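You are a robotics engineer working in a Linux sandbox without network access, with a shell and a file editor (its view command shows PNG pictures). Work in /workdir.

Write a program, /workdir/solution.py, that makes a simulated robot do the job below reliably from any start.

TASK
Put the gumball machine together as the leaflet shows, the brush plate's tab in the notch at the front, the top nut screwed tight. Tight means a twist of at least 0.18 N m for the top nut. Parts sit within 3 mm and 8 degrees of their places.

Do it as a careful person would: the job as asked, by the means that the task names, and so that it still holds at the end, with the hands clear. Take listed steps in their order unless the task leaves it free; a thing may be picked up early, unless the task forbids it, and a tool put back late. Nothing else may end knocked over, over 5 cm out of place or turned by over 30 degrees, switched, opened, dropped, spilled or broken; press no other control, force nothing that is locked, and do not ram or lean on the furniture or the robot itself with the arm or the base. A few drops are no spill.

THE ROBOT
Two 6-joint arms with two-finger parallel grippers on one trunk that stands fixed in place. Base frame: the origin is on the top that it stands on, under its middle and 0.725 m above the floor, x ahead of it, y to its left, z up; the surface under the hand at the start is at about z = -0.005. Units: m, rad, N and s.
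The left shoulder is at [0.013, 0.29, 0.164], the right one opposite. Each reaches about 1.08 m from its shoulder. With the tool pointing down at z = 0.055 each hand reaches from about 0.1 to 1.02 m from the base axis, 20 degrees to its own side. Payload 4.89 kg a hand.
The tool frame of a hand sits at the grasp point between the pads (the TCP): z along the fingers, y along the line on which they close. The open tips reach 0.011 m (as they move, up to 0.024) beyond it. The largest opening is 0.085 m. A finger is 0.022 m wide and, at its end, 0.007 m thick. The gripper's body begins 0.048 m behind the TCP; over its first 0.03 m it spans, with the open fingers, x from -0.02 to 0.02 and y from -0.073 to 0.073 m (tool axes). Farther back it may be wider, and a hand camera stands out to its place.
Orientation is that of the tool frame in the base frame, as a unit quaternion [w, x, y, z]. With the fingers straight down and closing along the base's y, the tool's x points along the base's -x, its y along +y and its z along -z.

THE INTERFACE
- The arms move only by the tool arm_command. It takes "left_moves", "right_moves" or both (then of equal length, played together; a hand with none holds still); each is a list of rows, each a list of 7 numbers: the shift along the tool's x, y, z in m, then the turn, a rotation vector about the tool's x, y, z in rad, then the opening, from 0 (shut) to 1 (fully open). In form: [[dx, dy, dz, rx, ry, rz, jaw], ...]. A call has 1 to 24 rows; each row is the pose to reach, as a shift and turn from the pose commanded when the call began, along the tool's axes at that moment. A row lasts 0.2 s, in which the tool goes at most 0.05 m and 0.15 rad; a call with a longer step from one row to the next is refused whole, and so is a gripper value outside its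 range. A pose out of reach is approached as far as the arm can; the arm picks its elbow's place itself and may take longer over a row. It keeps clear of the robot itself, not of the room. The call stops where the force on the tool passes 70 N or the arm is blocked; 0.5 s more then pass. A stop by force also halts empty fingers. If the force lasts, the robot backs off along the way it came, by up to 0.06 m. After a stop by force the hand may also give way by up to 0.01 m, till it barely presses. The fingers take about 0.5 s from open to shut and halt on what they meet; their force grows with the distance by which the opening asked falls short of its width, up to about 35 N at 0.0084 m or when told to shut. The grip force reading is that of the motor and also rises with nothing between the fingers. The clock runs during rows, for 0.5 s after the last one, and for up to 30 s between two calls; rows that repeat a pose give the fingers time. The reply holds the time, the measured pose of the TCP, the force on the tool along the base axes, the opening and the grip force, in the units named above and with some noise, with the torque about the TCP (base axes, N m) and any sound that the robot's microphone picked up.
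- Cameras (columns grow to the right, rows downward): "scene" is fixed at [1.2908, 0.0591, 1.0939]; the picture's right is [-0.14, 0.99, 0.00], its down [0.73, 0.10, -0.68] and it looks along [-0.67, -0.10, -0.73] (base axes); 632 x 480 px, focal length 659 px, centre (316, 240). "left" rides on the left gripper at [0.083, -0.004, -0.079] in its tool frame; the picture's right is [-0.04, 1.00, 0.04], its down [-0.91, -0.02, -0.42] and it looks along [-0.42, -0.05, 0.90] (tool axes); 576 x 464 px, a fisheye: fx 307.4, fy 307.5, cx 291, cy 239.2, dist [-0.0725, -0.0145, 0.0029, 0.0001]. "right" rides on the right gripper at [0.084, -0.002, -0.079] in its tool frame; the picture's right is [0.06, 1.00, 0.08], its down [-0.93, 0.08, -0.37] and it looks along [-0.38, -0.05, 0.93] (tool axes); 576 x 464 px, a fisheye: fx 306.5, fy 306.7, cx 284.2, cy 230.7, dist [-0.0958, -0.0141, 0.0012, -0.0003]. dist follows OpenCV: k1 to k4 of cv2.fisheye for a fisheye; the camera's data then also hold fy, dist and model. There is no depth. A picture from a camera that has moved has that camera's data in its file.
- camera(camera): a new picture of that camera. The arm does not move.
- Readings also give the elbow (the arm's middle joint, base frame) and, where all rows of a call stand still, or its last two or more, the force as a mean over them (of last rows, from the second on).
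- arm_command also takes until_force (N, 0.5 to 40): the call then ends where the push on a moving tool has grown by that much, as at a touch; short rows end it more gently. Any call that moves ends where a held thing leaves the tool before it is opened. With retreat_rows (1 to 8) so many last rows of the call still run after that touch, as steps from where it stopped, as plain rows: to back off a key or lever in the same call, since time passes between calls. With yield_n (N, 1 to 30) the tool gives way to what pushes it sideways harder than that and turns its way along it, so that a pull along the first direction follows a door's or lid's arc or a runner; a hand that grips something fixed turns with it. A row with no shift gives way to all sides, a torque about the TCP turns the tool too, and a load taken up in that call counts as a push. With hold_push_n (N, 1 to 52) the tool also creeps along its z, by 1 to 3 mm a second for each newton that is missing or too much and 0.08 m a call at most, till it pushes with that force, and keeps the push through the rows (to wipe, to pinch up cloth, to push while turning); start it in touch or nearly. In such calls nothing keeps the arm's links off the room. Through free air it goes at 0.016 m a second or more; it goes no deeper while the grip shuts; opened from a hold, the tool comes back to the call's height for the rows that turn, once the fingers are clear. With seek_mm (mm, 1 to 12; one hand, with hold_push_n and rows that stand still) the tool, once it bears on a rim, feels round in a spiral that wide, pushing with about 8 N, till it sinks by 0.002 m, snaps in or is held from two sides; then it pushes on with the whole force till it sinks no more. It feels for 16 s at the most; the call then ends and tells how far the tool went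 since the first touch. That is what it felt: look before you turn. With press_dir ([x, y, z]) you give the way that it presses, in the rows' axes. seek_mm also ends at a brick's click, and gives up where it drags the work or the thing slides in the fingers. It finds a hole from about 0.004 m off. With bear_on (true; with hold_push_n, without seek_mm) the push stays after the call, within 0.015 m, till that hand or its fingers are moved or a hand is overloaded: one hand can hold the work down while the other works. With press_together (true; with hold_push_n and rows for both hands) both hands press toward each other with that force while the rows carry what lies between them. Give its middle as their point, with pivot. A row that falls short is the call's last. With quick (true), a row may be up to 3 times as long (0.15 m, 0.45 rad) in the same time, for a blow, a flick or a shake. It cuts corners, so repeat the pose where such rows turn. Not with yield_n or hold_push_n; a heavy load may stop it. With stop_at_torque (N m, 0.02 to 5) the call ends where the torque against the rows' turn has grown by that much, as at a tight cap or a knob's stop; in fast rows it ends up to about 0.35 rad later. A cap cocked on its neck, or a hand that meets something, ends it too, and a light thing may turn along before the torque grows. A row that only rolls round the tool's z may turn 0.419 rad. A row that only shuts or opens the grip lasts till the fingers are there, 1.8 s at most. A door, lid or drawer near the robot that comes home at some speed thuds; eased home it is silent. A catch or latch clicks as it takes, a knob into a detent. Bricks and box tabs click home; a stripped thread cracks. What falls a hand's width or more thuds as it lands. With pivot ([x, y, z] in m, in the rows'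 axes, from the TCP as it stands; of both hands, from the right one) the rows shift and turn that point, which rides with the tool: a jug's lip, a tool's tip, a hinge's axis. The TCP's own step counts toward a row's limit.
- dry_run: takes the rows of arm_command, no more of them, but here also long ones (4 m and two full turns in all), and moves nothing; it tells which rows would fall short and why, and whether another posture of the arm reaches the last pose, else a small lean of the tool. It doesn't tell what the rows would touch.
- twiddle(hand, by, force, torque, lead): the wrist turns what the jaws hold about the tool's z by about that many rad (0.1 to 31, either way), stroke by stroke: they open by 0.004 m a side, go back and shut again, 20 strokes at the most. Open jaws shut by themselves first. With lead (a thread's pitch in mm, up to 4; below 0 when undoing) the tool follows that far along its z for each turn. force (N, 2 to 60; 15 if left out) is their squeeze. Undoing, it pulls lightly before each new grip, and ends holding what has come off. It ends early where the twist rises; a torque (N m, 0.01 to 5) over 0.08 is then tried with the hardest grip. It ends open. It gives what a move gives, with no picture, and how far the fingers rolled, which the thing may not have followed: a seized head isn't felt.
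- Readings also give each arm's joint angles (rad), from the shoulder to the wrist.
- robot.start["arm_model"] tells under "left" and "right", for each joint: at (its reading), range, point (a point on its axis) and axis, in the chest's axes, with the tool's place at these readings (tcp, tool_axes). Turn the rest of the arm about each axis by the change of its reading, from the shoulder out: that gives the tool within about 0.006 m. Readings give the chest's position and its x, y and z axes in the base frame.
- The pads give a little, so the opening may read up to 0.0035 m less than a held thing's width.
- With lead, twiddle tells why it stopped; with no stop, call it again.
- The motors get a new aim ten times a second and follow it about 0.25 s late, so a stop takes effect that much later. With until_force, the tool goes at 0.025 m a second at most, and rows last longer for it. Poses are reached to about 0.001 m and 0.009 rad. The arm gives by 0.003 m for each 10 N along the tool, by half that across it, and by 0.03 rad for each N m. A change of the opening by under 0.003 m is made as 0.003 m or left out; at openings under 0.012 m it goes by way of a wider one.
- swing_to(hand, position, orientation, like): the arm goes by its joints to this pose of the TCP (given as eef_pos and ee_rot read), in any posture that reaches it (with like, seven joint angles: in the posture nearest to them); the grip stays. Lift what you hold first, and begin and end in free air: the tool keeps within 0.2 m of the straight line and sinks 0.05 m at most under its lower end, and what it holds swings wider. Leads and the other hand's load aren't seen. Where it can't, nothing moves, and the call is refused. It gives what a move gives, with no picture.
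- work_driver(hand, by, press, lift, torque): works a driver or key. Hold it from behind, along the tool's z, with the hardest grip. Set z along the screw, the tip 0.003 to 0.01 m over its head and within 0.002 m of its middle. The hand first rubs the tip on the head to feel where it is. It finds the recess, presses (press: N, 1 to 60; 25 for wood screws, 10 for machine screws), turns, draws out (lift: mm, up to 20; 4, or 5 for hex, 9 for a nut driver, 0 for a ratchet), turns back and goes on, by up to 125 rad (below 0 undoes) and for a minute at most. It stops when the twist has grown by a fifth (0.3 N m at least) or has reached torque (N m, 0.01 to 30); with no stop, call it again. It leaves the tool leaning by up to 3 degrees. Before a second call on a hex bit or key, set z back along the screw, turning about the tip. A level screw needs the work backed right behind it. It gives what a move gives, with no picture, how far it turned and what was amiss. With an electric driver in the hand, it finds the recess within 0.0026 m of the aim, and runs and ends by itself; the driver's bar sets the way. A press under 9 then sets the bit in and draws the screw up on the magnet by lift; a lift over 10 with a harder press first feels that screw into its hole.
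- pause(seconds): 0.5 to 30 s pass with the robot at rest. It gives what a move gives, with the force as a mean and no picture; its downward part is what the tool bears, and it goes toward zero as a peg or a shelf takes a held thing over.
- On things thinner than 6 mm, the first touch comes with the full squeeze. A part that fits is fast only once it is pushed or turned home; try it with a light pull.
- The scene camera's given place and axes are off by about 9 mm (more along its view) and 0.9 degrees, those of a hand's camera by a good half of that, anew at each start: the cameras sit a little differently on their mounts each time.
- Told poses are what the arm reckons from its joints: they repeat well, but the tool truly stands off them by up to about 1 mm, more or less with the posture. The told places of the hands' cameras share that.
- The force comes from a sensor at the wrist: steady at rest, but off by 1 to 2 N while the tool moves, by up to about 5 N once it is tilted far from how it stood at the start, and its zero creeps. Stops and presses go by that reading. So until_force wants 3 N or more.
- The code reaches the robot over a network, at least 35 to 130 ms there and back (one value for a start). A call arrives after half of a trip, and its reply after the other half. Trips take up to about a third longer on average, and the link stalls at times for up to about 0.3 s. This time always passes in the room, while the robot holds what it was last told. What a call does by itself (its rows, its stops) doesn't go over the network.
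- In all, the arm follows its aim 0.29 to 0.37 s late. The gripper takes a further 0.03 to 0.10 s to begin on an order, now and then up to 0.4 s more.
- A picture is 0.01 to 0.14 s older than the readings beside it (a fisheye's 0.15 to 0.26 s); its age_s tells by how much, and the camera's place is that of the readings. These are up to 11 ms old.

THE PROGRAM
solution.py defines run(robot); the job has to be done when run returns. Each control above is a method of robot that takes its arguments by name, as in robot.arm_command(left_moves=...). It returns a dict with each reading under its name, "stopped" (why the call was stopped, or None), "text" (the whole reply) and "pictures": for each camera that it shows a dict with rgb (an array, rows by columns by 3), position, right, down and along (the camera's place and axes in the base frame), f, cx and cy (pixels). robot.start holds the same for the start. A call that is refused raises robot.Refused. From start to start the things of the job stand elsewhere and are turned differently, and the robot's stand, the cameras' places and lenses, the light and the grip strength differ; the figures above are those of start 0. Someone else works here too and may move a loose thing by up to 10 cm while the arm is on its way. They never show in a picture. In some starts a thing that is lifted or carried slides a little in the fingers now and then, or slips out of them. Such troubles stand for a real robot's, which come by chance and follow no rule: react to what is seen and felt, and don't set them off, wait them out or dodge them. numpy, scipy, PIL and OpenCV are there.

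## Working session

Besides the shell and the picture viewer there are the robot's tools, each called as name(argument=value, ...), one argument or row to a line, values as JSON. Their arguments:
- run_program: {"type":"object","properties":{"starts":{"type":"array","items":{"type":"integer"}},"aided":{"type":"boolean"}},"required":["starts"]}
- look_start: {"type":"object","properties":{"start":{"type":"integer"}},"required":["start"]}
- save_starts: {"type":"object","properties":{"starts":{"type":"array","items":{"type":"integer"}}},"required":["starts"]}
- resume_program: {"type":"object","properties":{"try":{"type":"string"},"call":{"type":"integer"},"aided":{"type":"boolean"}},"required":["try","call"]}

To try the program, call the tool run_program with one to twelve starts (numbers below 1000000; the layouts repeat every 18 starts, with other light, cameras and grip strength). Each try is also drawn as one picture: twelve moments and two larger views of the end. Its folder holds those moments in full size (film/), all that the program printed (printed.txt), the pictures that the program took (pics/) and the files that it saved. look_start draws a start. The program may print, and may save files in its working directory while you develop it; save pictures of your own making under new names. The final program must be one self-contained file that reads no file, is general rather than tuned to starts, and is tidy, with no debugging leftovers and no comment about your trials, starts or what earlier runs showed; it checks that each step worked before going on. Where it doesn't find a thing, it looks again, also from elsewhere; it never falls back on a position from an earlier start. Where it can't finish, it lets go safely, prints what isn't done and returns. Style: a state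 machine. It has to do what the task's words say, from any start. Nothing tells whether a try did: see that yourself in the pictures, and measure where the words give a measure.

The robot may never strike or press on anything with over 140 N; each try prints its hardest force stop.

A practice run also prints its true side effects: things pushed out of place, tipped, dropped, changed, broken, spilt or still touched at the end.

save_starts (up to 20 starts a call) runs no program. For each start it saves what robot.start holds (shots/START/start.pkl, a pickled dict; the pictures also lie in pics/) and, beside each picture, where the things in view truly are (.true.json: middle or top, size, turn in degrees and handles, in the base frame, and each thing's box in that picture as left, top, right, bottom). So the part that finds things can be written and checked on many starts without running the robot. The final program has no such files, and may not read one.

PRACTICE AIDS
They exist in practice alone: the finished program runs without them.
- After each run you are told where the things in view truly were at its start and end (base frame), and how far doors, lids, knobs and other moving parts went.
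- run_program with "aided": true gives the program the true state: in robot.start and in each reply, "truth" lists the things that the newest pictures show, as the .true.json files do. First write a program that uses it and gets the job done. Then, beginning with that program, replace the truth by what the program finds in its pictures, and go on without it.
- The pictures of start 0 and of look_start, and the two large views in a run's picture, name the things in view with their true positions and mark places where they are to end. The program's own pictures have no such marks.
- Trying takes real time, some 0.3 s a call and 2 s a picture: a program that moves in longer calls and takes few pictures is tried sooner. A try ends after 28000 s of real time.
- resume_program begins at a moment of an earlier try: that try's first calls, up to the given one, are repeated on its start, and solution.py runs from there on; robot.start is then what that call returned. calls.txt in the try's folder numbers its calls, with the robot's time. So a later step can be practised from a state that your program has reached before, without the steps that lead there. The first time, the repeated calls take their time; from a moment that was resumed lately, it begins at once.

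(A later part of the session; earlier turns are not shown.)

View /tmp/m0.png

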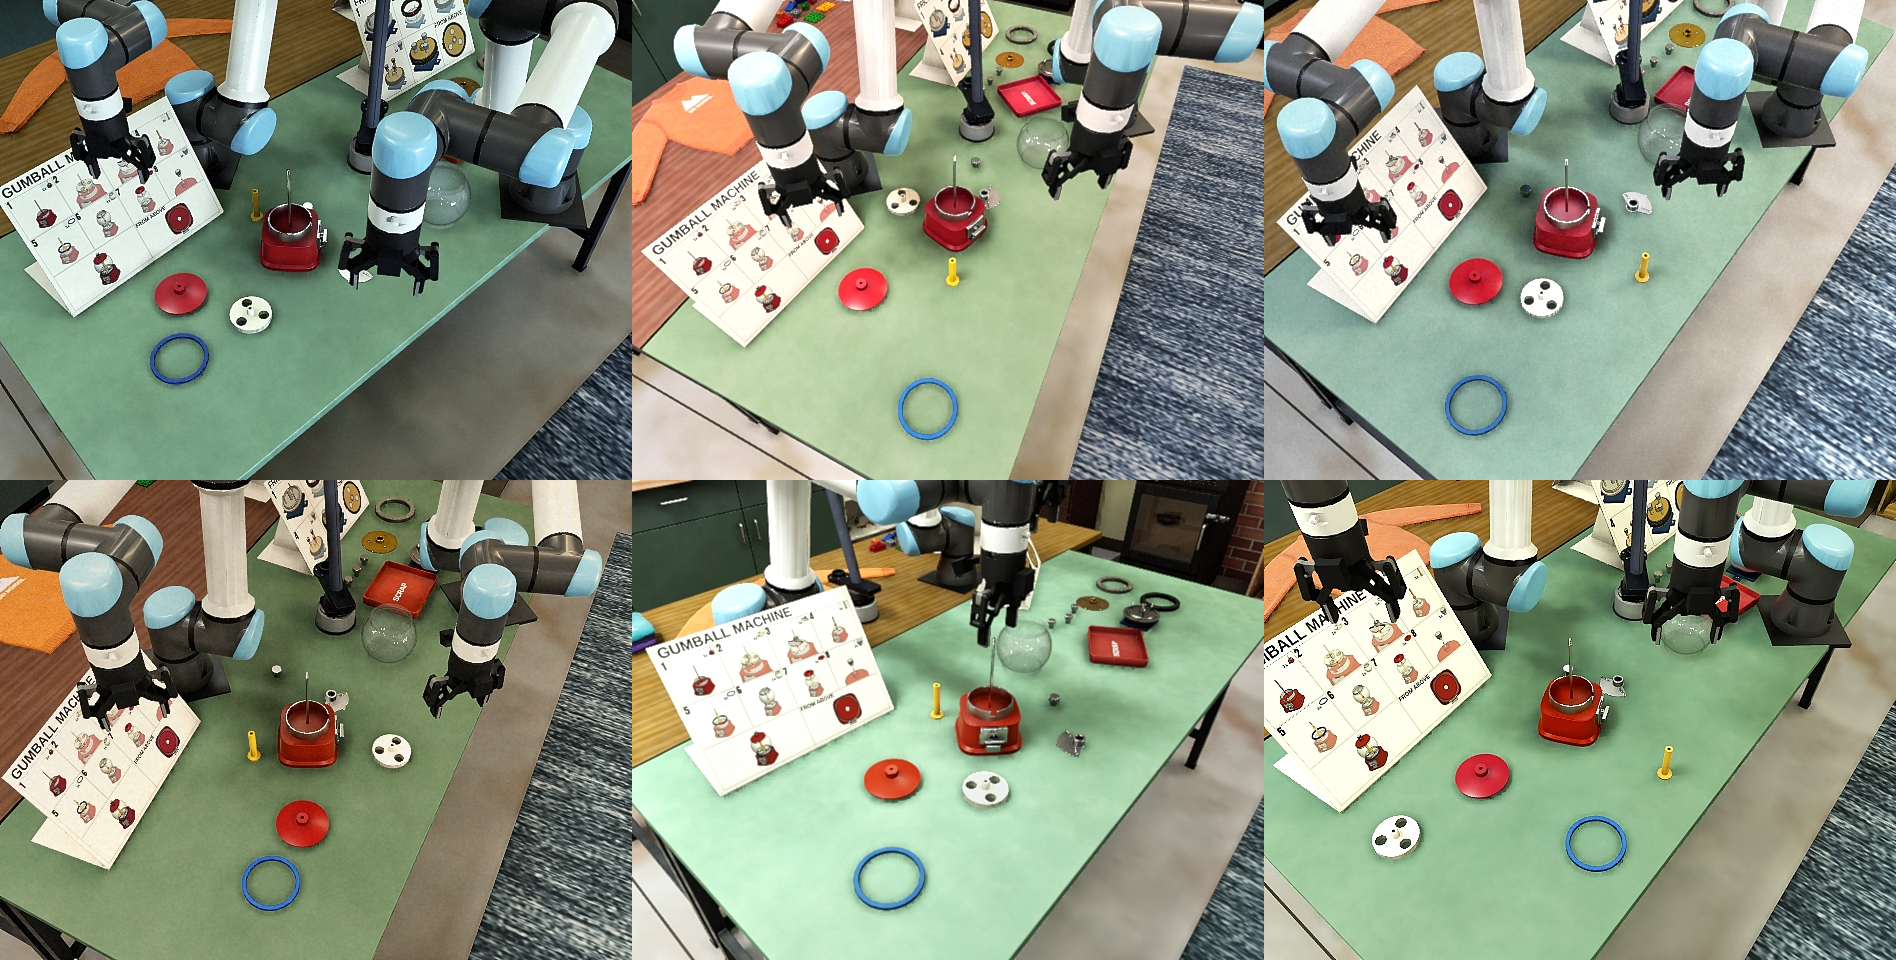

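View /tmp/m1.png

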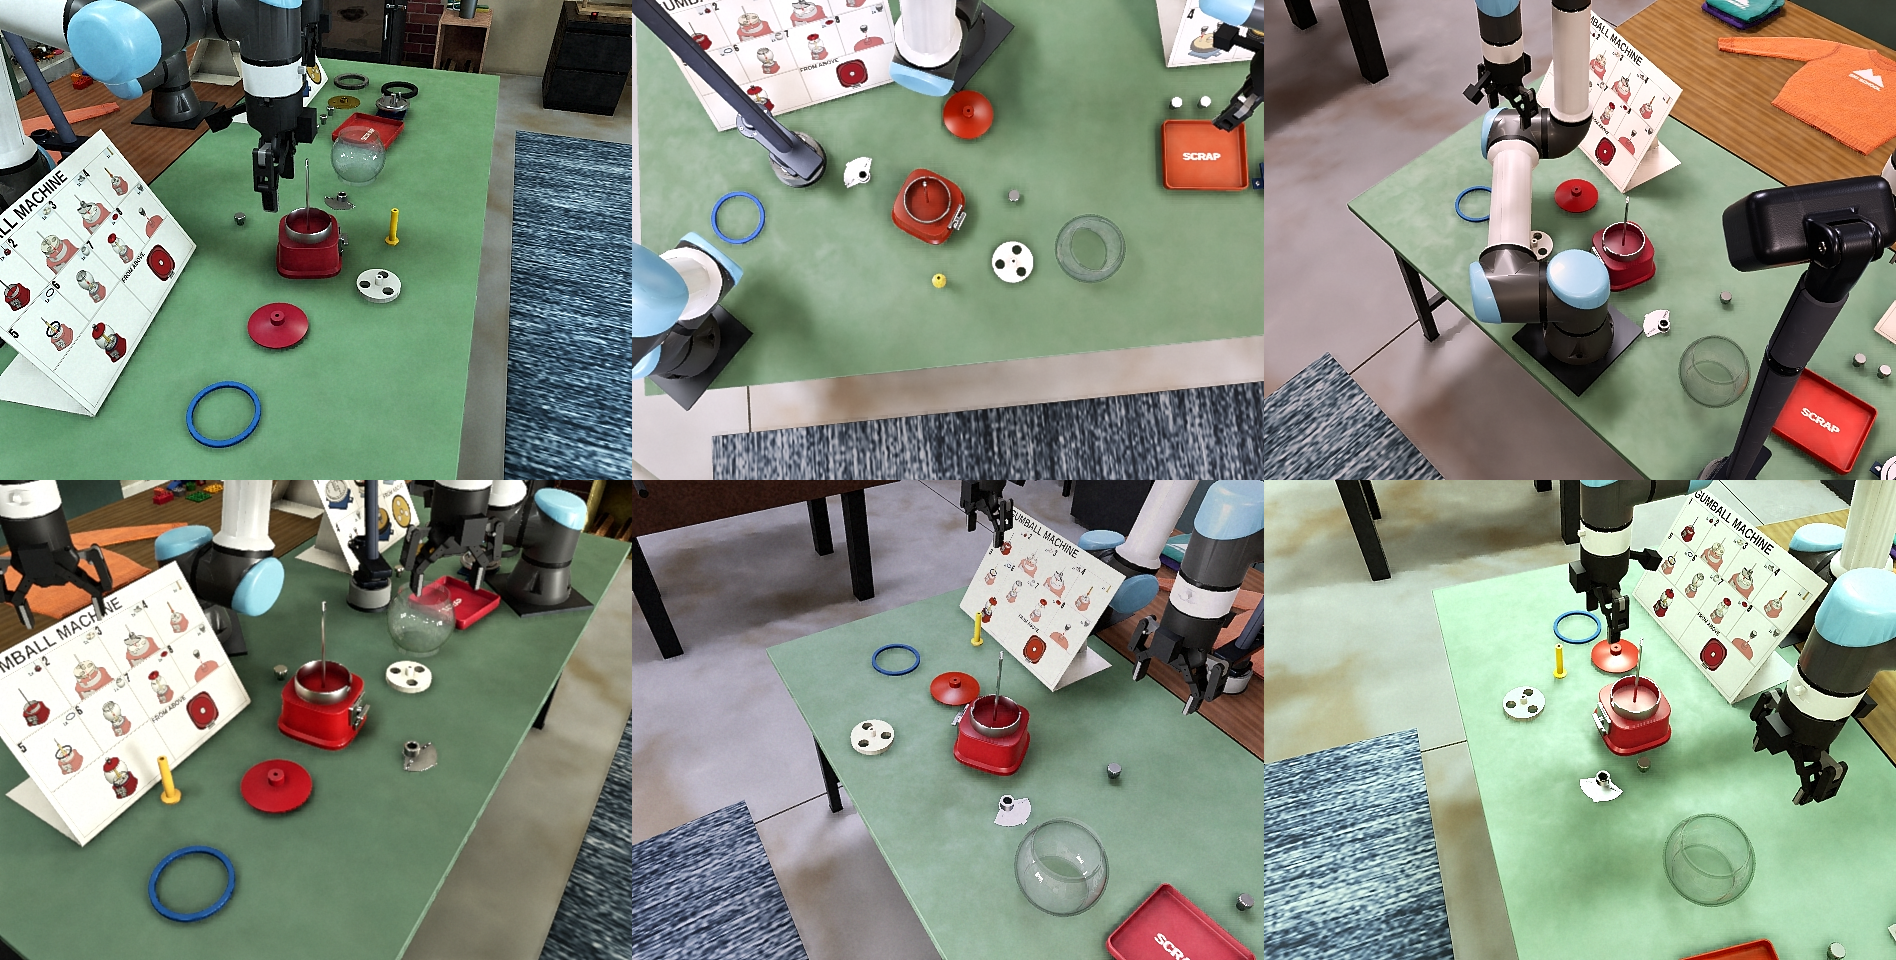

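View /tmp/m2.png

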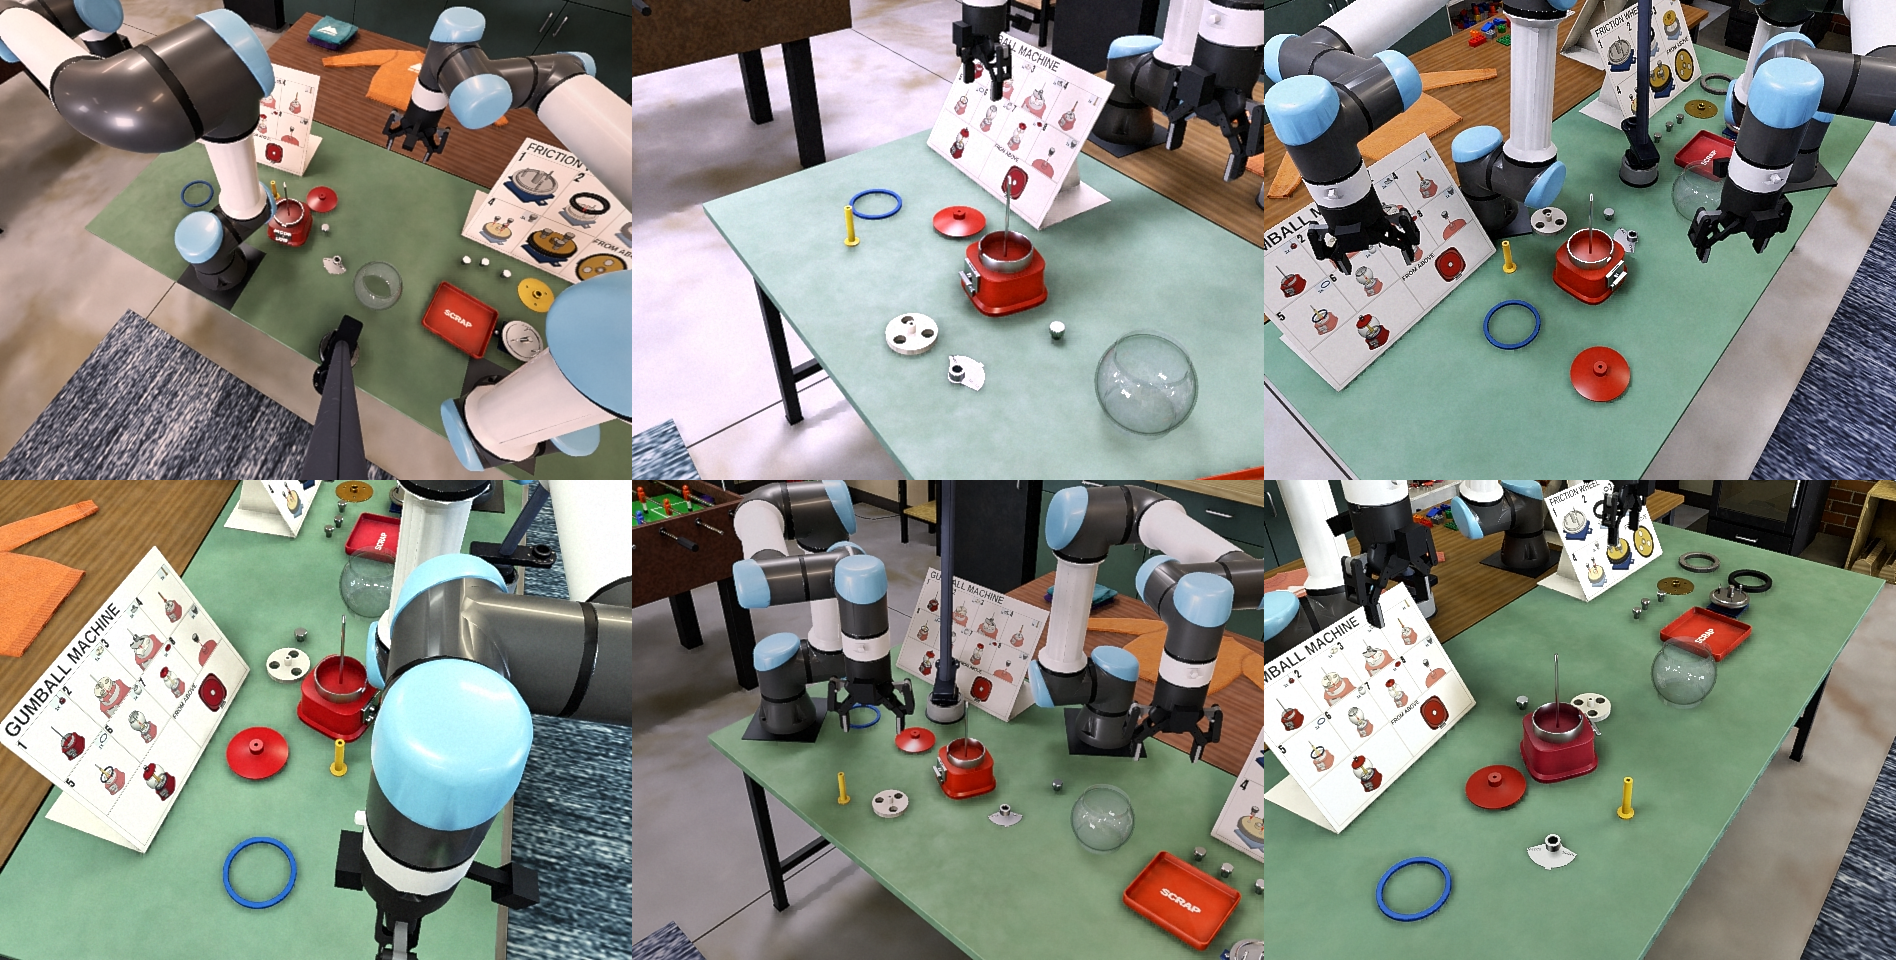

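```bash
cd /workdir; cat > /tmp/a.py <<'E'
from PIL import Image
for j in range(3):
    im=Image.new('RGB',(576*4,464*3))
    for k in range(6):
        for m,c in enumerate(['left','right']):
            q=k*2+m
            im.paste(Image.open(f'shots/{j*6+k}/pics/000_{c}.png'),((q%4)*576,(q//4)*464))
    im.resize((1728,1044),Image.LANCZOS).save(f'/tmp/h{j}.png')
Image.open('shots/4/pics/000_scene.png').crop((10,100,280,320)).resize((1350,1100),Image.LANCZOS).save('/tmp/l.png')
E
python3 /tmp/a.py
```

```text
(no output)
```

View /tmp/l.png

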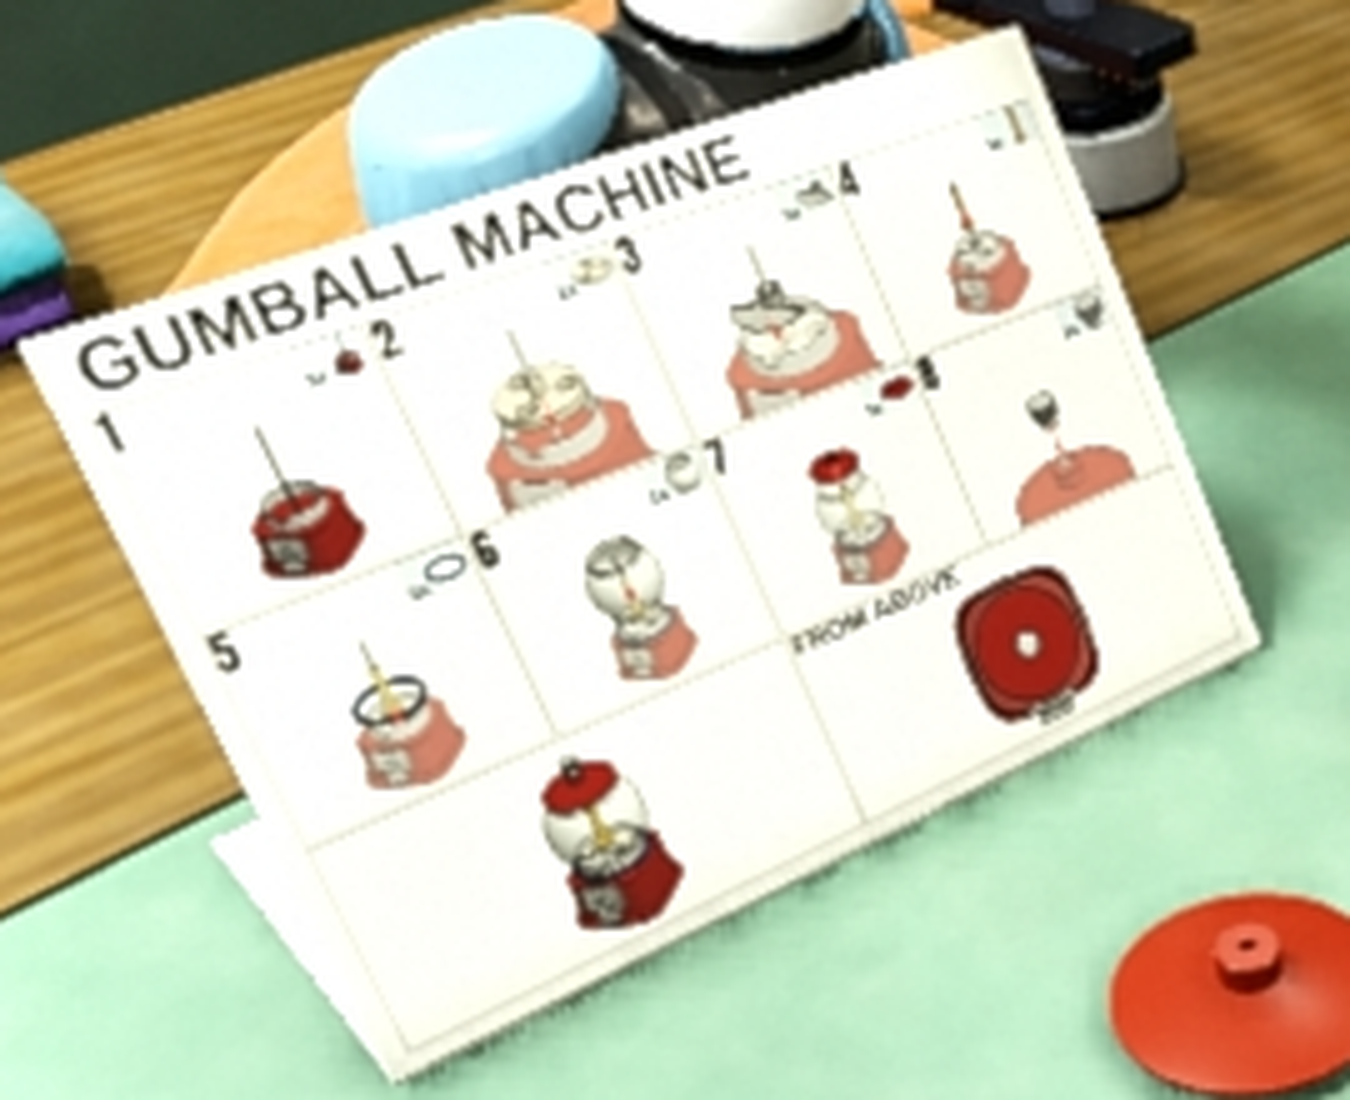

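look_start(
  start=13,
)

```text
time: 0.0
left_eef_pos: [0.534, 0.1718, 0.3459]
left_ee_rot: [0.0, 0.001, 1.0, 0.0]
left_force: [0.0, 0.0, 0.0]
left_moment: [0.0, 0.0, 0.0]
left_width: 0.0851
left_grasp_force: 0.0
left_joint angles: [0.229, 0.061, 0.0, 1.51, 1.573, 1.571, 0.229]
left_elbow: [0.0838, 0.407, 0.5879]
right_eef_pos: [0.5521, -0.3052, 0.2692]
right_ee_rot: [0.0, 0.001, 1.0, 0.0]
right_force: [0.0, 0.0, 0.0]
right_moment: [0.0, 0.0, 0.0]
right_width: 0.0851
right_grasp_force: 0.1
right_joint angles: [-0.038, 0.007, 0.0, 1.763, 1.77, 1.571, -0.038]
right_elbow: [0.063, -0.413, 0.5889]
chest position: [0.0, 0.0001, 0.1642]
chest axes: [[1.0, -0.0002, 0.0], [0.0002, 1.0, 0.0], [0.0, 0.0, 1.0]]
pictures: runs/002_start13/pics/000_scene.png, runs/002_start13/pics/000_right.png, runs/002_start13/pics/000_left.png
```

View /workdir/runs/002_start13/pics/000_scene.png

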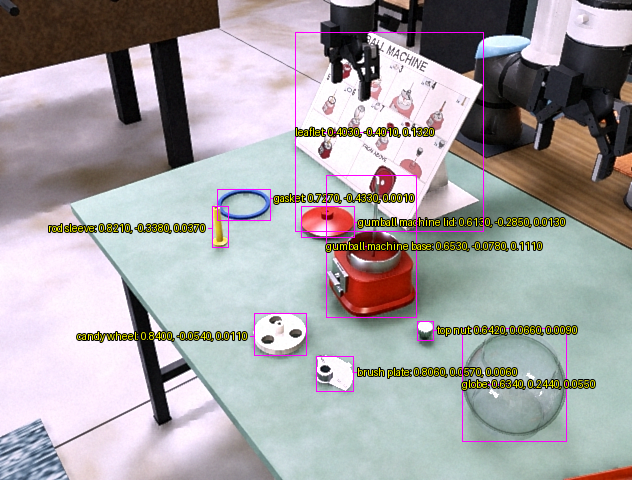

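View /tmp/h1.png

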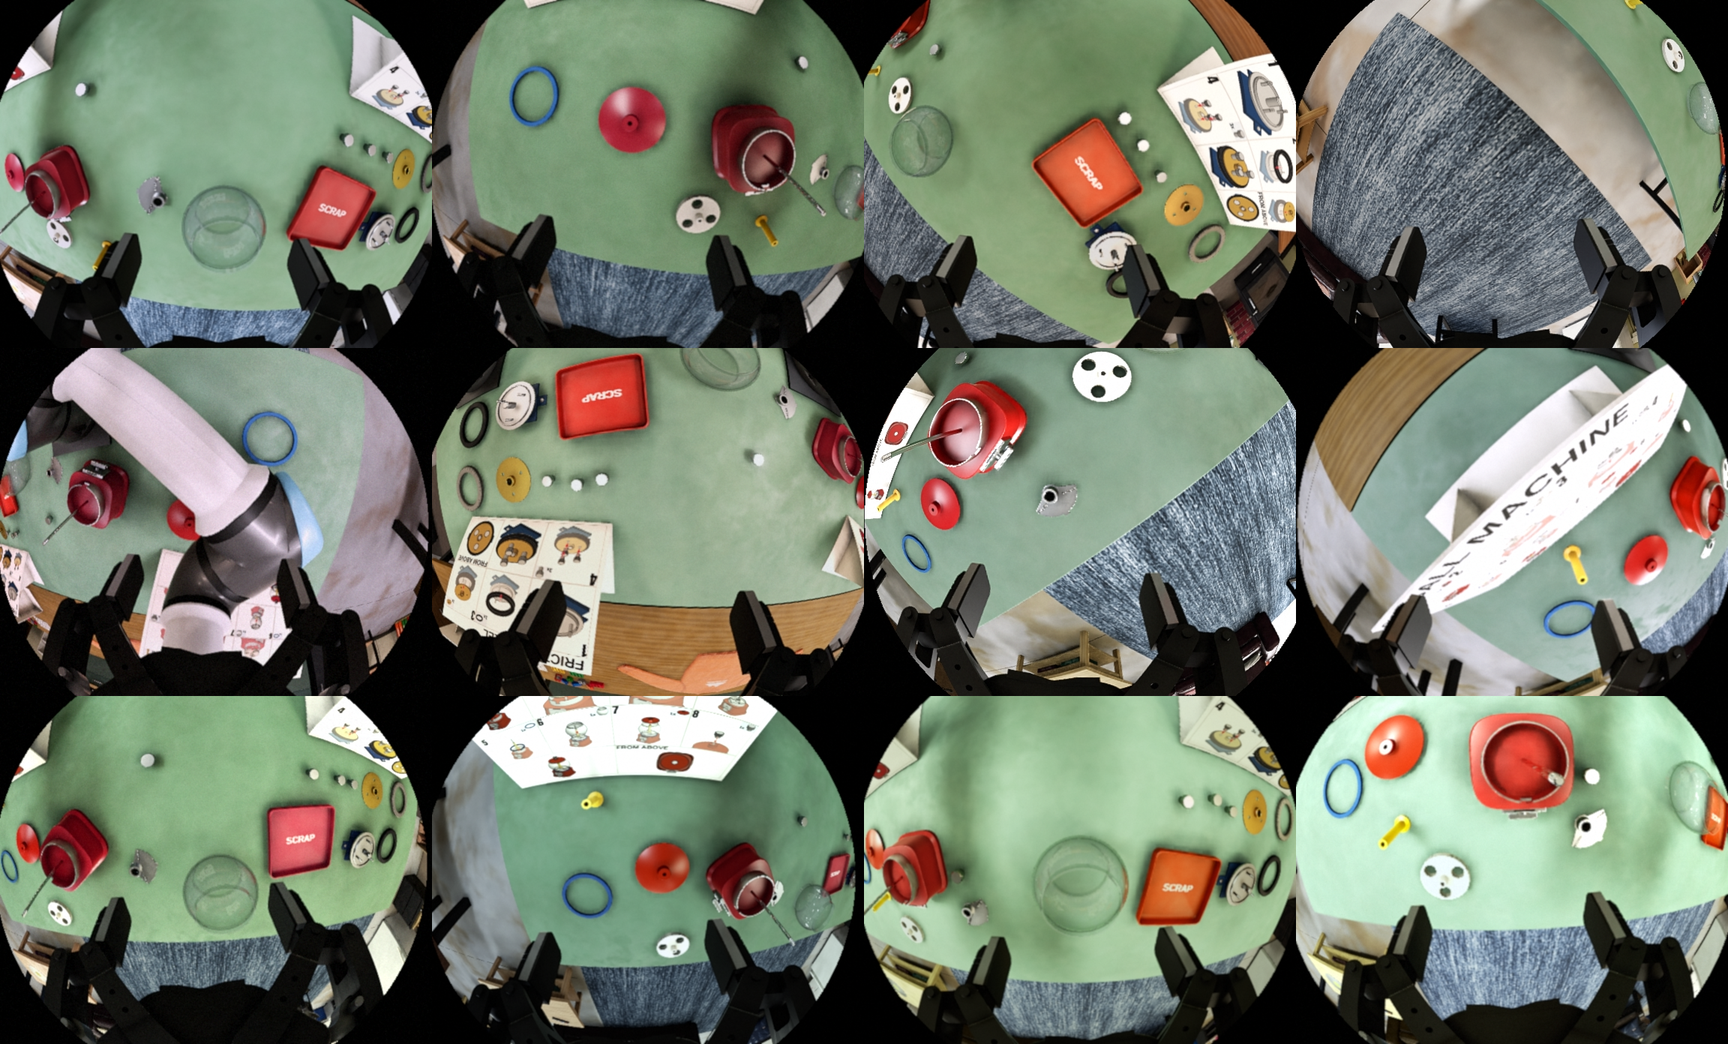

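```bash
mkdir -p /workdir/dev && cd /workdir && cat > dev/mini.py <<'E'
import numpy as np, time, pickle, os
from scipy.spatial.transform import Rotation as Rot
def pose(p,R):
    T=np.eye(4);T[:3,:3]=R;T[:3,3]=p;return T
def Rz(a): return Rot.from_rotvec([0,0,a]).as_matrix()
def Ry(a): return Rot.from_rotvec([0,a,0]).as_matrix()
def Rx(a): return Rot.from_rotvec([a,0,0]).as_matrix()
DOWN=np.diag([-1.,1,-1])
def orient(yaw,tilt=0): return Rz(yaw)@DOWN@Ry(-tilt)   # tilt>0: wrist leans to the camera's side
class B:
    def __init__(s,robot):
        s.r=robot;s.last=robot.start;s.jaw={'left':1.,'right':1.};s.log=[]
    def T(s,h):
        q=s.last[h+'_ee_rot'];return pose(s.last[h+'_eef_pos'],Rot.from_quat([*q[1:],q[0]]).as_matrix())
    def call(s,n,**k):
        r=getattr(s.r,n)(**k)
        if 'left_eef_pos' in r: s.last=r
        if r.get('stopped'): print('STOP',n,r['stopped'])
        return r
    def go(s,h,G,step=.04,rs=.13,hold=0,**k):
        A=s.T(h);rv=Rot.from_matrix(A[:3,:3].T@G[:3,:3]).as_rotvec();d=G[:3,3]-A[:3,3]
        n=max(1,int(np.ceil(max(np.linalg.norm(d)/step,np.linalg.norm(rv)/rs))))
        P=[pose(A[:3,3]+d*i/n,A[:3,:3]@Rot.from_rotvec(rv*i/n).as_matrix()) for i in range(1,n+1)]+[G]*hold
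        while P:
            c,P=P[:24],P[24:];rows=[]
            for X in c:
                D=np.linalg.inv(A)@X;rows.append([*map(float,D[:3,3]),*map(float,Rot.from_matrix(D[:3,:3]).as_rotvec()),s.jaw[h]])
            r=s.call('arm_command',**{h+'_moves':rows},**k);A=c[-1]
            if r['stopped']: break
        return r
    def grip(s,h,w):
        s.jaw[h]=float(np.clip(w/.085,0,1));return s.call('arm_command',**{h+'_moves':[[0,0,0,0,0,0,s.jaw[h]]]*3})
    def pic(s,c,tag=''):
        r=s.call('camera',camera=c);p=dict(r['pictures'][c]);p['tag']=tag;p['cam']=c
        p['T']={h:s.T(h) for h in('left','right')};p['truth']=r.get('truth');s.log.append(p);return p
    def cam(s,h):
        p=s.r.start['pictures'][h];q=s.r.start[h+'_ee_rot']
        T=pose(s.r.start[h+'_eef_pos'],Rot.from_quat([*q[1:],q[0]]).as_matrix())
        return np.linalg.inv(T)@pose(p['position'],np.c_[p['right'],p['down'],p['along']])
    def viewpose(s,h,pt,dist,yaw,tilt,up=.15):
        C=s.cam(h);R=orient(yaw,tilt);v=C[:3,2]-up*C[:3,1];v/=np.linalg.norm(v)
        return pose(np.array(pt)-R@(C[:3,3]+v*dist),R)
    def save(s,n='log.pkl'): pickle.dump(s.log,open(n,'wb'))
E
cat dev/mini.py > solution.py; cat >> solution.py <<'E'
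def run(robot):
    b=B(robot);print(os.getcwd(),[a for a in dir(robot) if not a.startswith('_')])
    print(robot.start['truth'])
    D=np.radians
    t=time.time();r=b.go('right',pose([.55,-.35,.40],orient(0)));print(time.time()-t,r.keys(),r['text'],list(r['pictures'].keys()))
    print(robot.dry_run(right_moves=[[.5,.33,0,0,0,0,1]])) 
    print(robot.dry_run(right_moves=[[-.9,0,0,0,0,0,1]])['text'])
    print(robot.dry_run(right_moves=[[-.1,0,0,0,0,0,1]])['text'])
    def look(h,pt,dist,yaw,tilt,tag):
        G=b.viewpose(h,pt,dist,D(yaw),D(tilt));r=b.go(h,G,hold=1);t=time.time();b.pic(h,tag);print(tag,G[:3,3].round(4),r[h+'_eef_pos'],r['time'],time.time()-t)
    def up(h,z=.3):
        T=b.T(h);T[2,3]=z;b.go(h,T)
    def over(h,pt,dist,yaw,tilt):
        up(h);G=b.viewpose(h,pt,dist,D(yaw),D(tilt));G[2,3]=.3;b.go(h,G)
    h='left'
    over(h,[.634,.244,.055],.22,0,-15);look(h,[.634,.244,.055],.22,0,-15,'globe');look(h,[.634,.244,.055],.22,0,45,'globe')
    over(h,[.642,.066,.009],.14,0,-15);look(h,[.642,.066,.009],.13,0,-15,'nut');look(h,[.642,.066,.009],.13,0,35,'nut')
    over(h,[.806,.057,.006],.14,0,-15);look(h,[.806,.057,.006],.13,0,-15,'plate');look(h,[.806,.057,.006],.13,0,35,'plate')
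    over(h,[.84,-.054,.011],.14,0,-15);look(h,[.84,-.054,.011],.14,0,-15,'wheel')
    over(h,[.84,-.054,.011],.14,-80,35);look(h,[.84,-.054,.011],.14,-80,35,'wheel')
    up(h,.36);look(h,[.653,-.078,.1],.26,-80,-15,'base');look(h,[.653,-.078,.12],.24,-80,30,'base');look(h,[.653,-.078,.13],.22,-60,55,'base')
    b.pic('scene')
    up(h,.36);b.go(h,pose([.55,.2,.36],orient(0)))
    h='right'
    b.go(h,pose([.75,-.33,.36],orient(0)))
    look(h,[.613,-.285,.013],.16,0,-15,'lid');up(h,.2)
    look(h,[.727,-.433,.0],.2,0,-15,'gasket');up(h,.2)
    look(h,[.821,-.338,.04],.17,0,-15,'sleeve');look(h,[.821,-.338,.04],.17,60,40,'sleeve');look(h,[.727,-.433,.0],.17,90,40,'gasket');look(h,[.613,-.285,.013],.17,110,45,'lid')
    b.pic('scene')
    b.save()
E
```

```text
(no output)
```

run_program(
  starts=[13],
  aided=true,
)

```text
start 13: the program ran to its end; ended at 66 s after 56 calls; force stops 0; side effects: none; picture: runs/003_start13/film.png
truly, at the start (base frame, m): candy wheel middle [0.84, -0.054, 0.011], turned -133.0 degrees; brush plate middle [0.806, 0.057, 0.006], turned -89.0 degrees; rod sleeve middle [0.821, -0.338, 0.037], turned 127.0 degrees; gasket middle [0.727, -0.433, 0.001], turned 24.0 degrees; globe middle [0.634, 0.244, 0.055], turned 49.0 degrees; gumball machine lid middle [0.613, -0.285, 0.013], turned -1.0 degrees; top nut middle [0.642, 0.066, 0.009], turned 135.0 degrees; leaflet middle [0.403, -0.401, 0.132], turned 92.0 degrees; gumball machine base middle [0.653, -0.078, 0.111], turned 82.0 degrees; thumb nut middle [0.438, 0.446, 0.011], turned 8.0 degrees
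truly, at the end (base frame, m): candy wheel middle [0.84, -0.054, 0.011], turned -133.0 degrees; brush plate middle [0.806, 0.057, 0.006], turned -89.0 degrees; rod sleeve middle [0.821, -0.338, 0.037], turned 127.0 degrees; gasket middle [0.727, -0.433, 0.001], turned 24.0 degrees; globe middle [0.634, 0.244, 0.055], turned 49.0 degrees; gumball machine lid middle [0.613, -0.285, 0.013], turned -1.0 degrees; top nut middle [0.642, 0.066, 0.009], turned 135.0 degrees; leaflet middle [0.403, -0.401, 0.132], turned 92.0 degrees; gumball machine base middle [0.653, -0.078, 0.111], turned 82.0 degrees
size': [0.109, 0.109, 0.008], 'yaw': 24.0, 'tilt': 0, 'foot_top_z': [-0.003, 0.005]}, {'name': 'globe', 'centre': [0.634, 0.244, 0.055], 'size': [0.135, 0.135, 0.115], 'yaw': 49.0, 'tilt': 0, 'foot_top_z': [-0.003, 0.112]}, {'name': 'gumball machine lid', 'centre': [0.613, -0.285, 0.013], 'size': [0.106, 0.106, 0.031], 'yaw': -1.0, 'tilt': 0, 'foot_top_z': [-0.003, 0.028]}, {'name': 'top nut', 'centre': [0.642, 0.066, 0.009], 'size': [0.025, 0.025, 0.024], 'yaw': 135.0, 'tilt': 0, 'foot_top_z': [-0.003, 0.021]}, {'name': 'leaflet', 'centre': [0.403, -0.401, 0.132], 'size': [0.425, 0.195, 0.269], 'yaw': 92.0, 'tilt': 0, 'foot_top_z': [-0.003, 0.266]}, {'name': 'gumball machine base', 'centre': [0.653, -0.078, 0.111], 'size': [0.132, 0.144, 0.228], 'yaw': 82.0, 'tilt': 0, 'foot_top_z': [-0.003, 0.225]}, {'name': 'thumb nut', 'centre': [0.438, 0.446, 0.011], 'size': [0.024, 0.024, 0.028], 'yaw': 8.0, 'tilt': 0, 'foot_top_z': [-0.003, 0.025]}], 'pictures': {}}
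right hand would fall short: row 1 (row 1: joint 3 at its end (1 is at the shoulder); short by 0.618 m and 0.0 rad; no clear posture reaches the last pose from here)
every row is in reach
globe [0.6878 0.2486 0.18  ] [0.6877, 0.2485, 0.18] 5.8 1.0250182151794434
globe [0.5526 0.2486 0.1641] [0.5524, 0.249, 0.1645] 8.5 1.3933079242706299
nut [0.6979 0.0678 0.0441] [0.6981, 0.0675, 0.0445] 15.3 0.792290210723877
nut [0.651  0.0678 0.0744] [0.6509, 0.0677, 0.075] 17.6 0.9280059337615967
plate [0.8619 0.0588 0.0411] [0.8371, 0.0609, 0.1418] 23.5 0.8107221126556396
plate [0.815  0.0588 0.0714] [0.8155, 0.0586, 0.0714] 25.7 0.9988863468170166
wheel [ 0.8957 -0.0519  0.0561] [0.8524, 0.0065, 0.2881] 30.1 1.0030977725982666
wheel [ 0.8423 -0.0549  0.0826] [0.8421, -0.055, 0.0826] 36.1 1.1005139350891113
base [ 0.668 -0.129  0.265] [0.7335, -0.1006, 0.3007] 39.9 0.8619349002838135
base [ 0.6469 -0.0132  0.2602] [0.6466, -0.0126, 0.2605] 41.9 0.974111795425415
base [0.6075 0.0101 0.2233] [0.6078, 0.0101, 0.2229] 43.8 0.915856122970581
lid [ 0.6546 -0.2884  0.0783] [0.6553, -0.2893, 0.0783] 52.5 0.8205289840698242
gasket [ 0.7657 -0.4365  0.1052] [0.766, -0.4368, 0.1058] 56.1 1.040398120880127
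sleeve [ 0.8619 -0.3414  0.1153] [0.8626, -0.3404, 0.1156] 59.1 0.8314764499664307
sleeve [ 0.8049 -0.3728  0.1167] [0.8046, -0.3745, 0.1171] 62.2 1.215865135192871
gasket [ 0.7304 -0.4712  0.0767] [0.7302, -0.4713, 0.0762] 64.1 1.8956882953643799
lid [ 0.6315 -0.3259  0.0861] [0.6312, -0.3253, 0.0855] 66.0 0.905001163482666
```

```bash
cd /workdir; ls runs/003_start13 runs/003_start13/pics | head -30; cut -c1-700 runs/003_start13/printed.txt | head -32; head -8 runs/003_start13/calls.txt | cut -c1-300
cat > dev/mont.py <<'E'
import sys,numpy as np,cv2
def mont(ims,cols,out='/tmp/v.png',scale=1):
    h=max(i.shape[0] for i in ims);w=max(i.shape[1] for i in ims);rows=-(-len(ims)//cols)
    M=np.zeros((rows*h,cols*w,3),np.uint8)
    for k,i in enumerate(ims):
        if i.ndim==2:i=np.dstack([i]*3)
        M[(k//cols)*h:(k//cols)*h+i.shape[0],(k%cols)*w:(k%cols)*w+i.shape[1]]=i
    if scale!=1:M=cv2.resize(M,None,fx=scale,fy=scale,interpolation=cv2.INTER_AREA if scale<1 else cv2.INTER_CUBIC)
    cv2.imwrite(out,M[:,:,::-1])
if __name__=='__main__':
    mont([cv2.imread(f)[:,:,::-1] for f in sys.argv[3:]],int(sys.argv[1]),scale=float(sys.argv[2]))
E
python3 - <<'E'
import pickle,sys;sys.path.insert(0,'dev')
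from mont import *
L=pickle.load(open('runs/003_start13/log.pkl','rb'))
print([(i,p['tag']) for i,p in enumerate(L)])
mont([L[i]['rgb'] for i in (0,1,3,5,7,9)],3)
mont([L[i]['rgb'] for i in (8,10,12,15,16,17)],3,'/tmp/w.png')
E
```

```text
runs/003_start13:
calls.txt
film
film.png
log.pkl
pics
printed.txt
solution.py

runs/003_start13/pics:
000_left.json
000_left.png
000_right.json
000_right.png
000_scene.json
000_scene.png
009_left.json
009_left.png
011_left.json
011_left.png
016_left.json
016_left.png
018_left.json
018_left.png
023_left.json
023_left.png
026_left.json
026_left.png
030_left.json
030_left.png
/workdir/runs/003_start13 ['Refused', 'start']
[{'name': 'candy wheel', 'centre': [0.84, -0.054, 0.011], 'size': [0.083, 0.083, 0.027], 'yaw': -133.0, 'tilt': 0, 'foot_top_z': [-0.003, 0.025]}, {'name': 'brush plate', 'centre': [0.806, 0.057, 0.006], 'size': [0.08, 0.059, 0.017], 'yaw': -89.0, 'tilt': 0, 'foot_top_z': [-0.003, 0.014]}, {'name': 'rod sleeve', 'centre': [0.821, -0.338, 0.037], 'size': [0.028, 0.028, 0.08], 'yaw': 127.0, 'tilt': 0, 'foot_top_z': [-0.003, 0.077]}, {'name': 'gasket', 'centre': [0.727, -0.433, 0.001], 'size': [0.109, 0.109, 0.008], 'yaw': 24.0, 'tilt': 0, 'foot_top_z': [-0.003, 0.005]}, {'name': 'globe', 'centre': [0.634, 0.244, 0.055], 'size': [0.135, 0.135, 0.115], 'yaw': 49.0, 'tilt': 0, 'foot_top_z': [-0.0
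0.9650940895080566 dict_keys(['stopped', 'text', 'time', 'left_eef_pos', 'left_ee_rot', 'left_force', 'left_moment', 'left_width', 'left_grasp_force', 'left_joint angles', 'left_elbow', 'right_eef_pos', 'right_ee_rot', 'right_force', 'right_moment', 'right_width', 'right_grasp_force', 'right_joint angles', 'right_elbow', "right joints allow a turn about the tool's z of", 'chest position', 'chest axes', 'truth', 'pictures']) time: 1.5
left_eef_pos: [0.534, 0.1718, 0.3459]
left_ee_rot: [0.0, 0.001, 1.0, 0.0]
left_force: [0.0, 0.4, 0.0]
left_moment: [-0.05, 0.0, 0.0]
left_width: 0.0851
left_grasp_force: 0.0
left_joint angles: [0.23, 0.061, 0.0, 1.51, 1.573, 1.571, 0.229]
left_elbow: [0.0838, 0.407, 0.5879]
right_eef_pos: [0.5498, -0.3498, 0.4003]
right_ee_rot: [0.0, 0.001, 1.0, 0.0]
right_force: [-0.4, -0.4, 0.2]
right_moment: [0.06, -0.08, 0.0]
right_width: 0.0851
right_grasp_force: 0.1
right_joint angles: [-0.133, -0.028, 0.0, 1.463, 1.435, 1.569, -0.131]
right_elbow: [0.0489, -0.411, 0.5892]
right joints allow a turn about the tool's z of: [3.142, -2.793]
chest position: [0.0, 0.0001, 0.1642]
chest axes: [[1.0, 0.0, 0.0], [0.0, 1.0, 0.0], [0.0, 0.0, 1.0]] []
{'stopped': None, 'text': 'every row is in reach', 'every row is in reach': '', 'truth': [{'name': 'candy wheel', 'centre': [0.84, -0.054, 0.011], 'size': [0.083, 0.083, 0.027], 'yaw': -133.0, 'tilt': 0, 'foot_top_z': [-0.003, 0.025]}, {'name': 'brush plate', 'centre': [0.806, 0.057, 0.006], 'size': [0.08, 0.059, 0.017], 'yaw': -89.0, 'tilt': 0, 'foot_top_z': [-0.003, 0.014]}, {'name': 'rod sleeve', 'centre': [0.821, -0.338, 0.037], 'size': [0.028, 0.028, 0.08], 'yaw': 127.0, 'tilt': 0, 'foot_top_z': [-0.003, 0.077]}, {'name': 'gasket', 'centre': [0.727, -0.433, 0.001], 'size': [0.109, 0.109, 0.008], 'yaw': 24.0, 'tilt':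 0, 'foot_top_z': [-0.003, 0.005]}, {'name': 'globe', 'centre': [0.634, 
right hand would fall short: row 1 (row 1: joint 3 at its end (1 is at the shoulder); short by 0.618 m and 0.0 rad; no clear posture reaches the last pose from here)
every row is in reach
globe [0.6878 0.2486 0.18  ] [0.6877, 0.2485, 0.18] 5.8 1.0250182151794434
globe [0.5526 0.2486 0.1641] [0.5524, 0.249, 0.1645] 8.5 1.3933079242706299
nut [0.6979 0.0678 0.0441] [0.6981, 0.0675, 0.0445] 15.3 0.792290210723877
nut [0.651  0.0678 0.0744] [0.6509, 0.0677, 0.075] 17.6 0.9280059337615967
plate [0.8619 0.0588 0.0411] [0.8371, 0.0609, 0.1418] 23.5 0.8107221126556396
plate [0.815  0.0588 0.0714] [0.8155, 0.0586, 0.0714] 25.7 0.9988863468170166
wheel [ 0.8957 -0.0519  0.0561] [0.8524, 0.0065, 0.2881] 30.1 1.0030977725982666
1 1.5 s arm_command
2 1.5 s dry_run
3 1.6 s dry_run
4 1.6 s dry_run
5 2.6 s arm_command
6 4.3 s arm_command
7 5.8 s arm_command
8 5.8 s camera
[(0, 'globe'), (1, 'globe'), (2, 'nut'), (3, 'nut'), (4, 'plate'), (5, 'plate'), (6, 'wheel'), (7, 'wheel'), (8, 'base'), (9, 'base'), (10, 'base'), (11, ''), (12, 'lid'), (13, 'gasket'), (14, 'sleeve'), (15, 'sleeve'), (16, 'gasket'), (17, 'lid'), (18, '')]
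```

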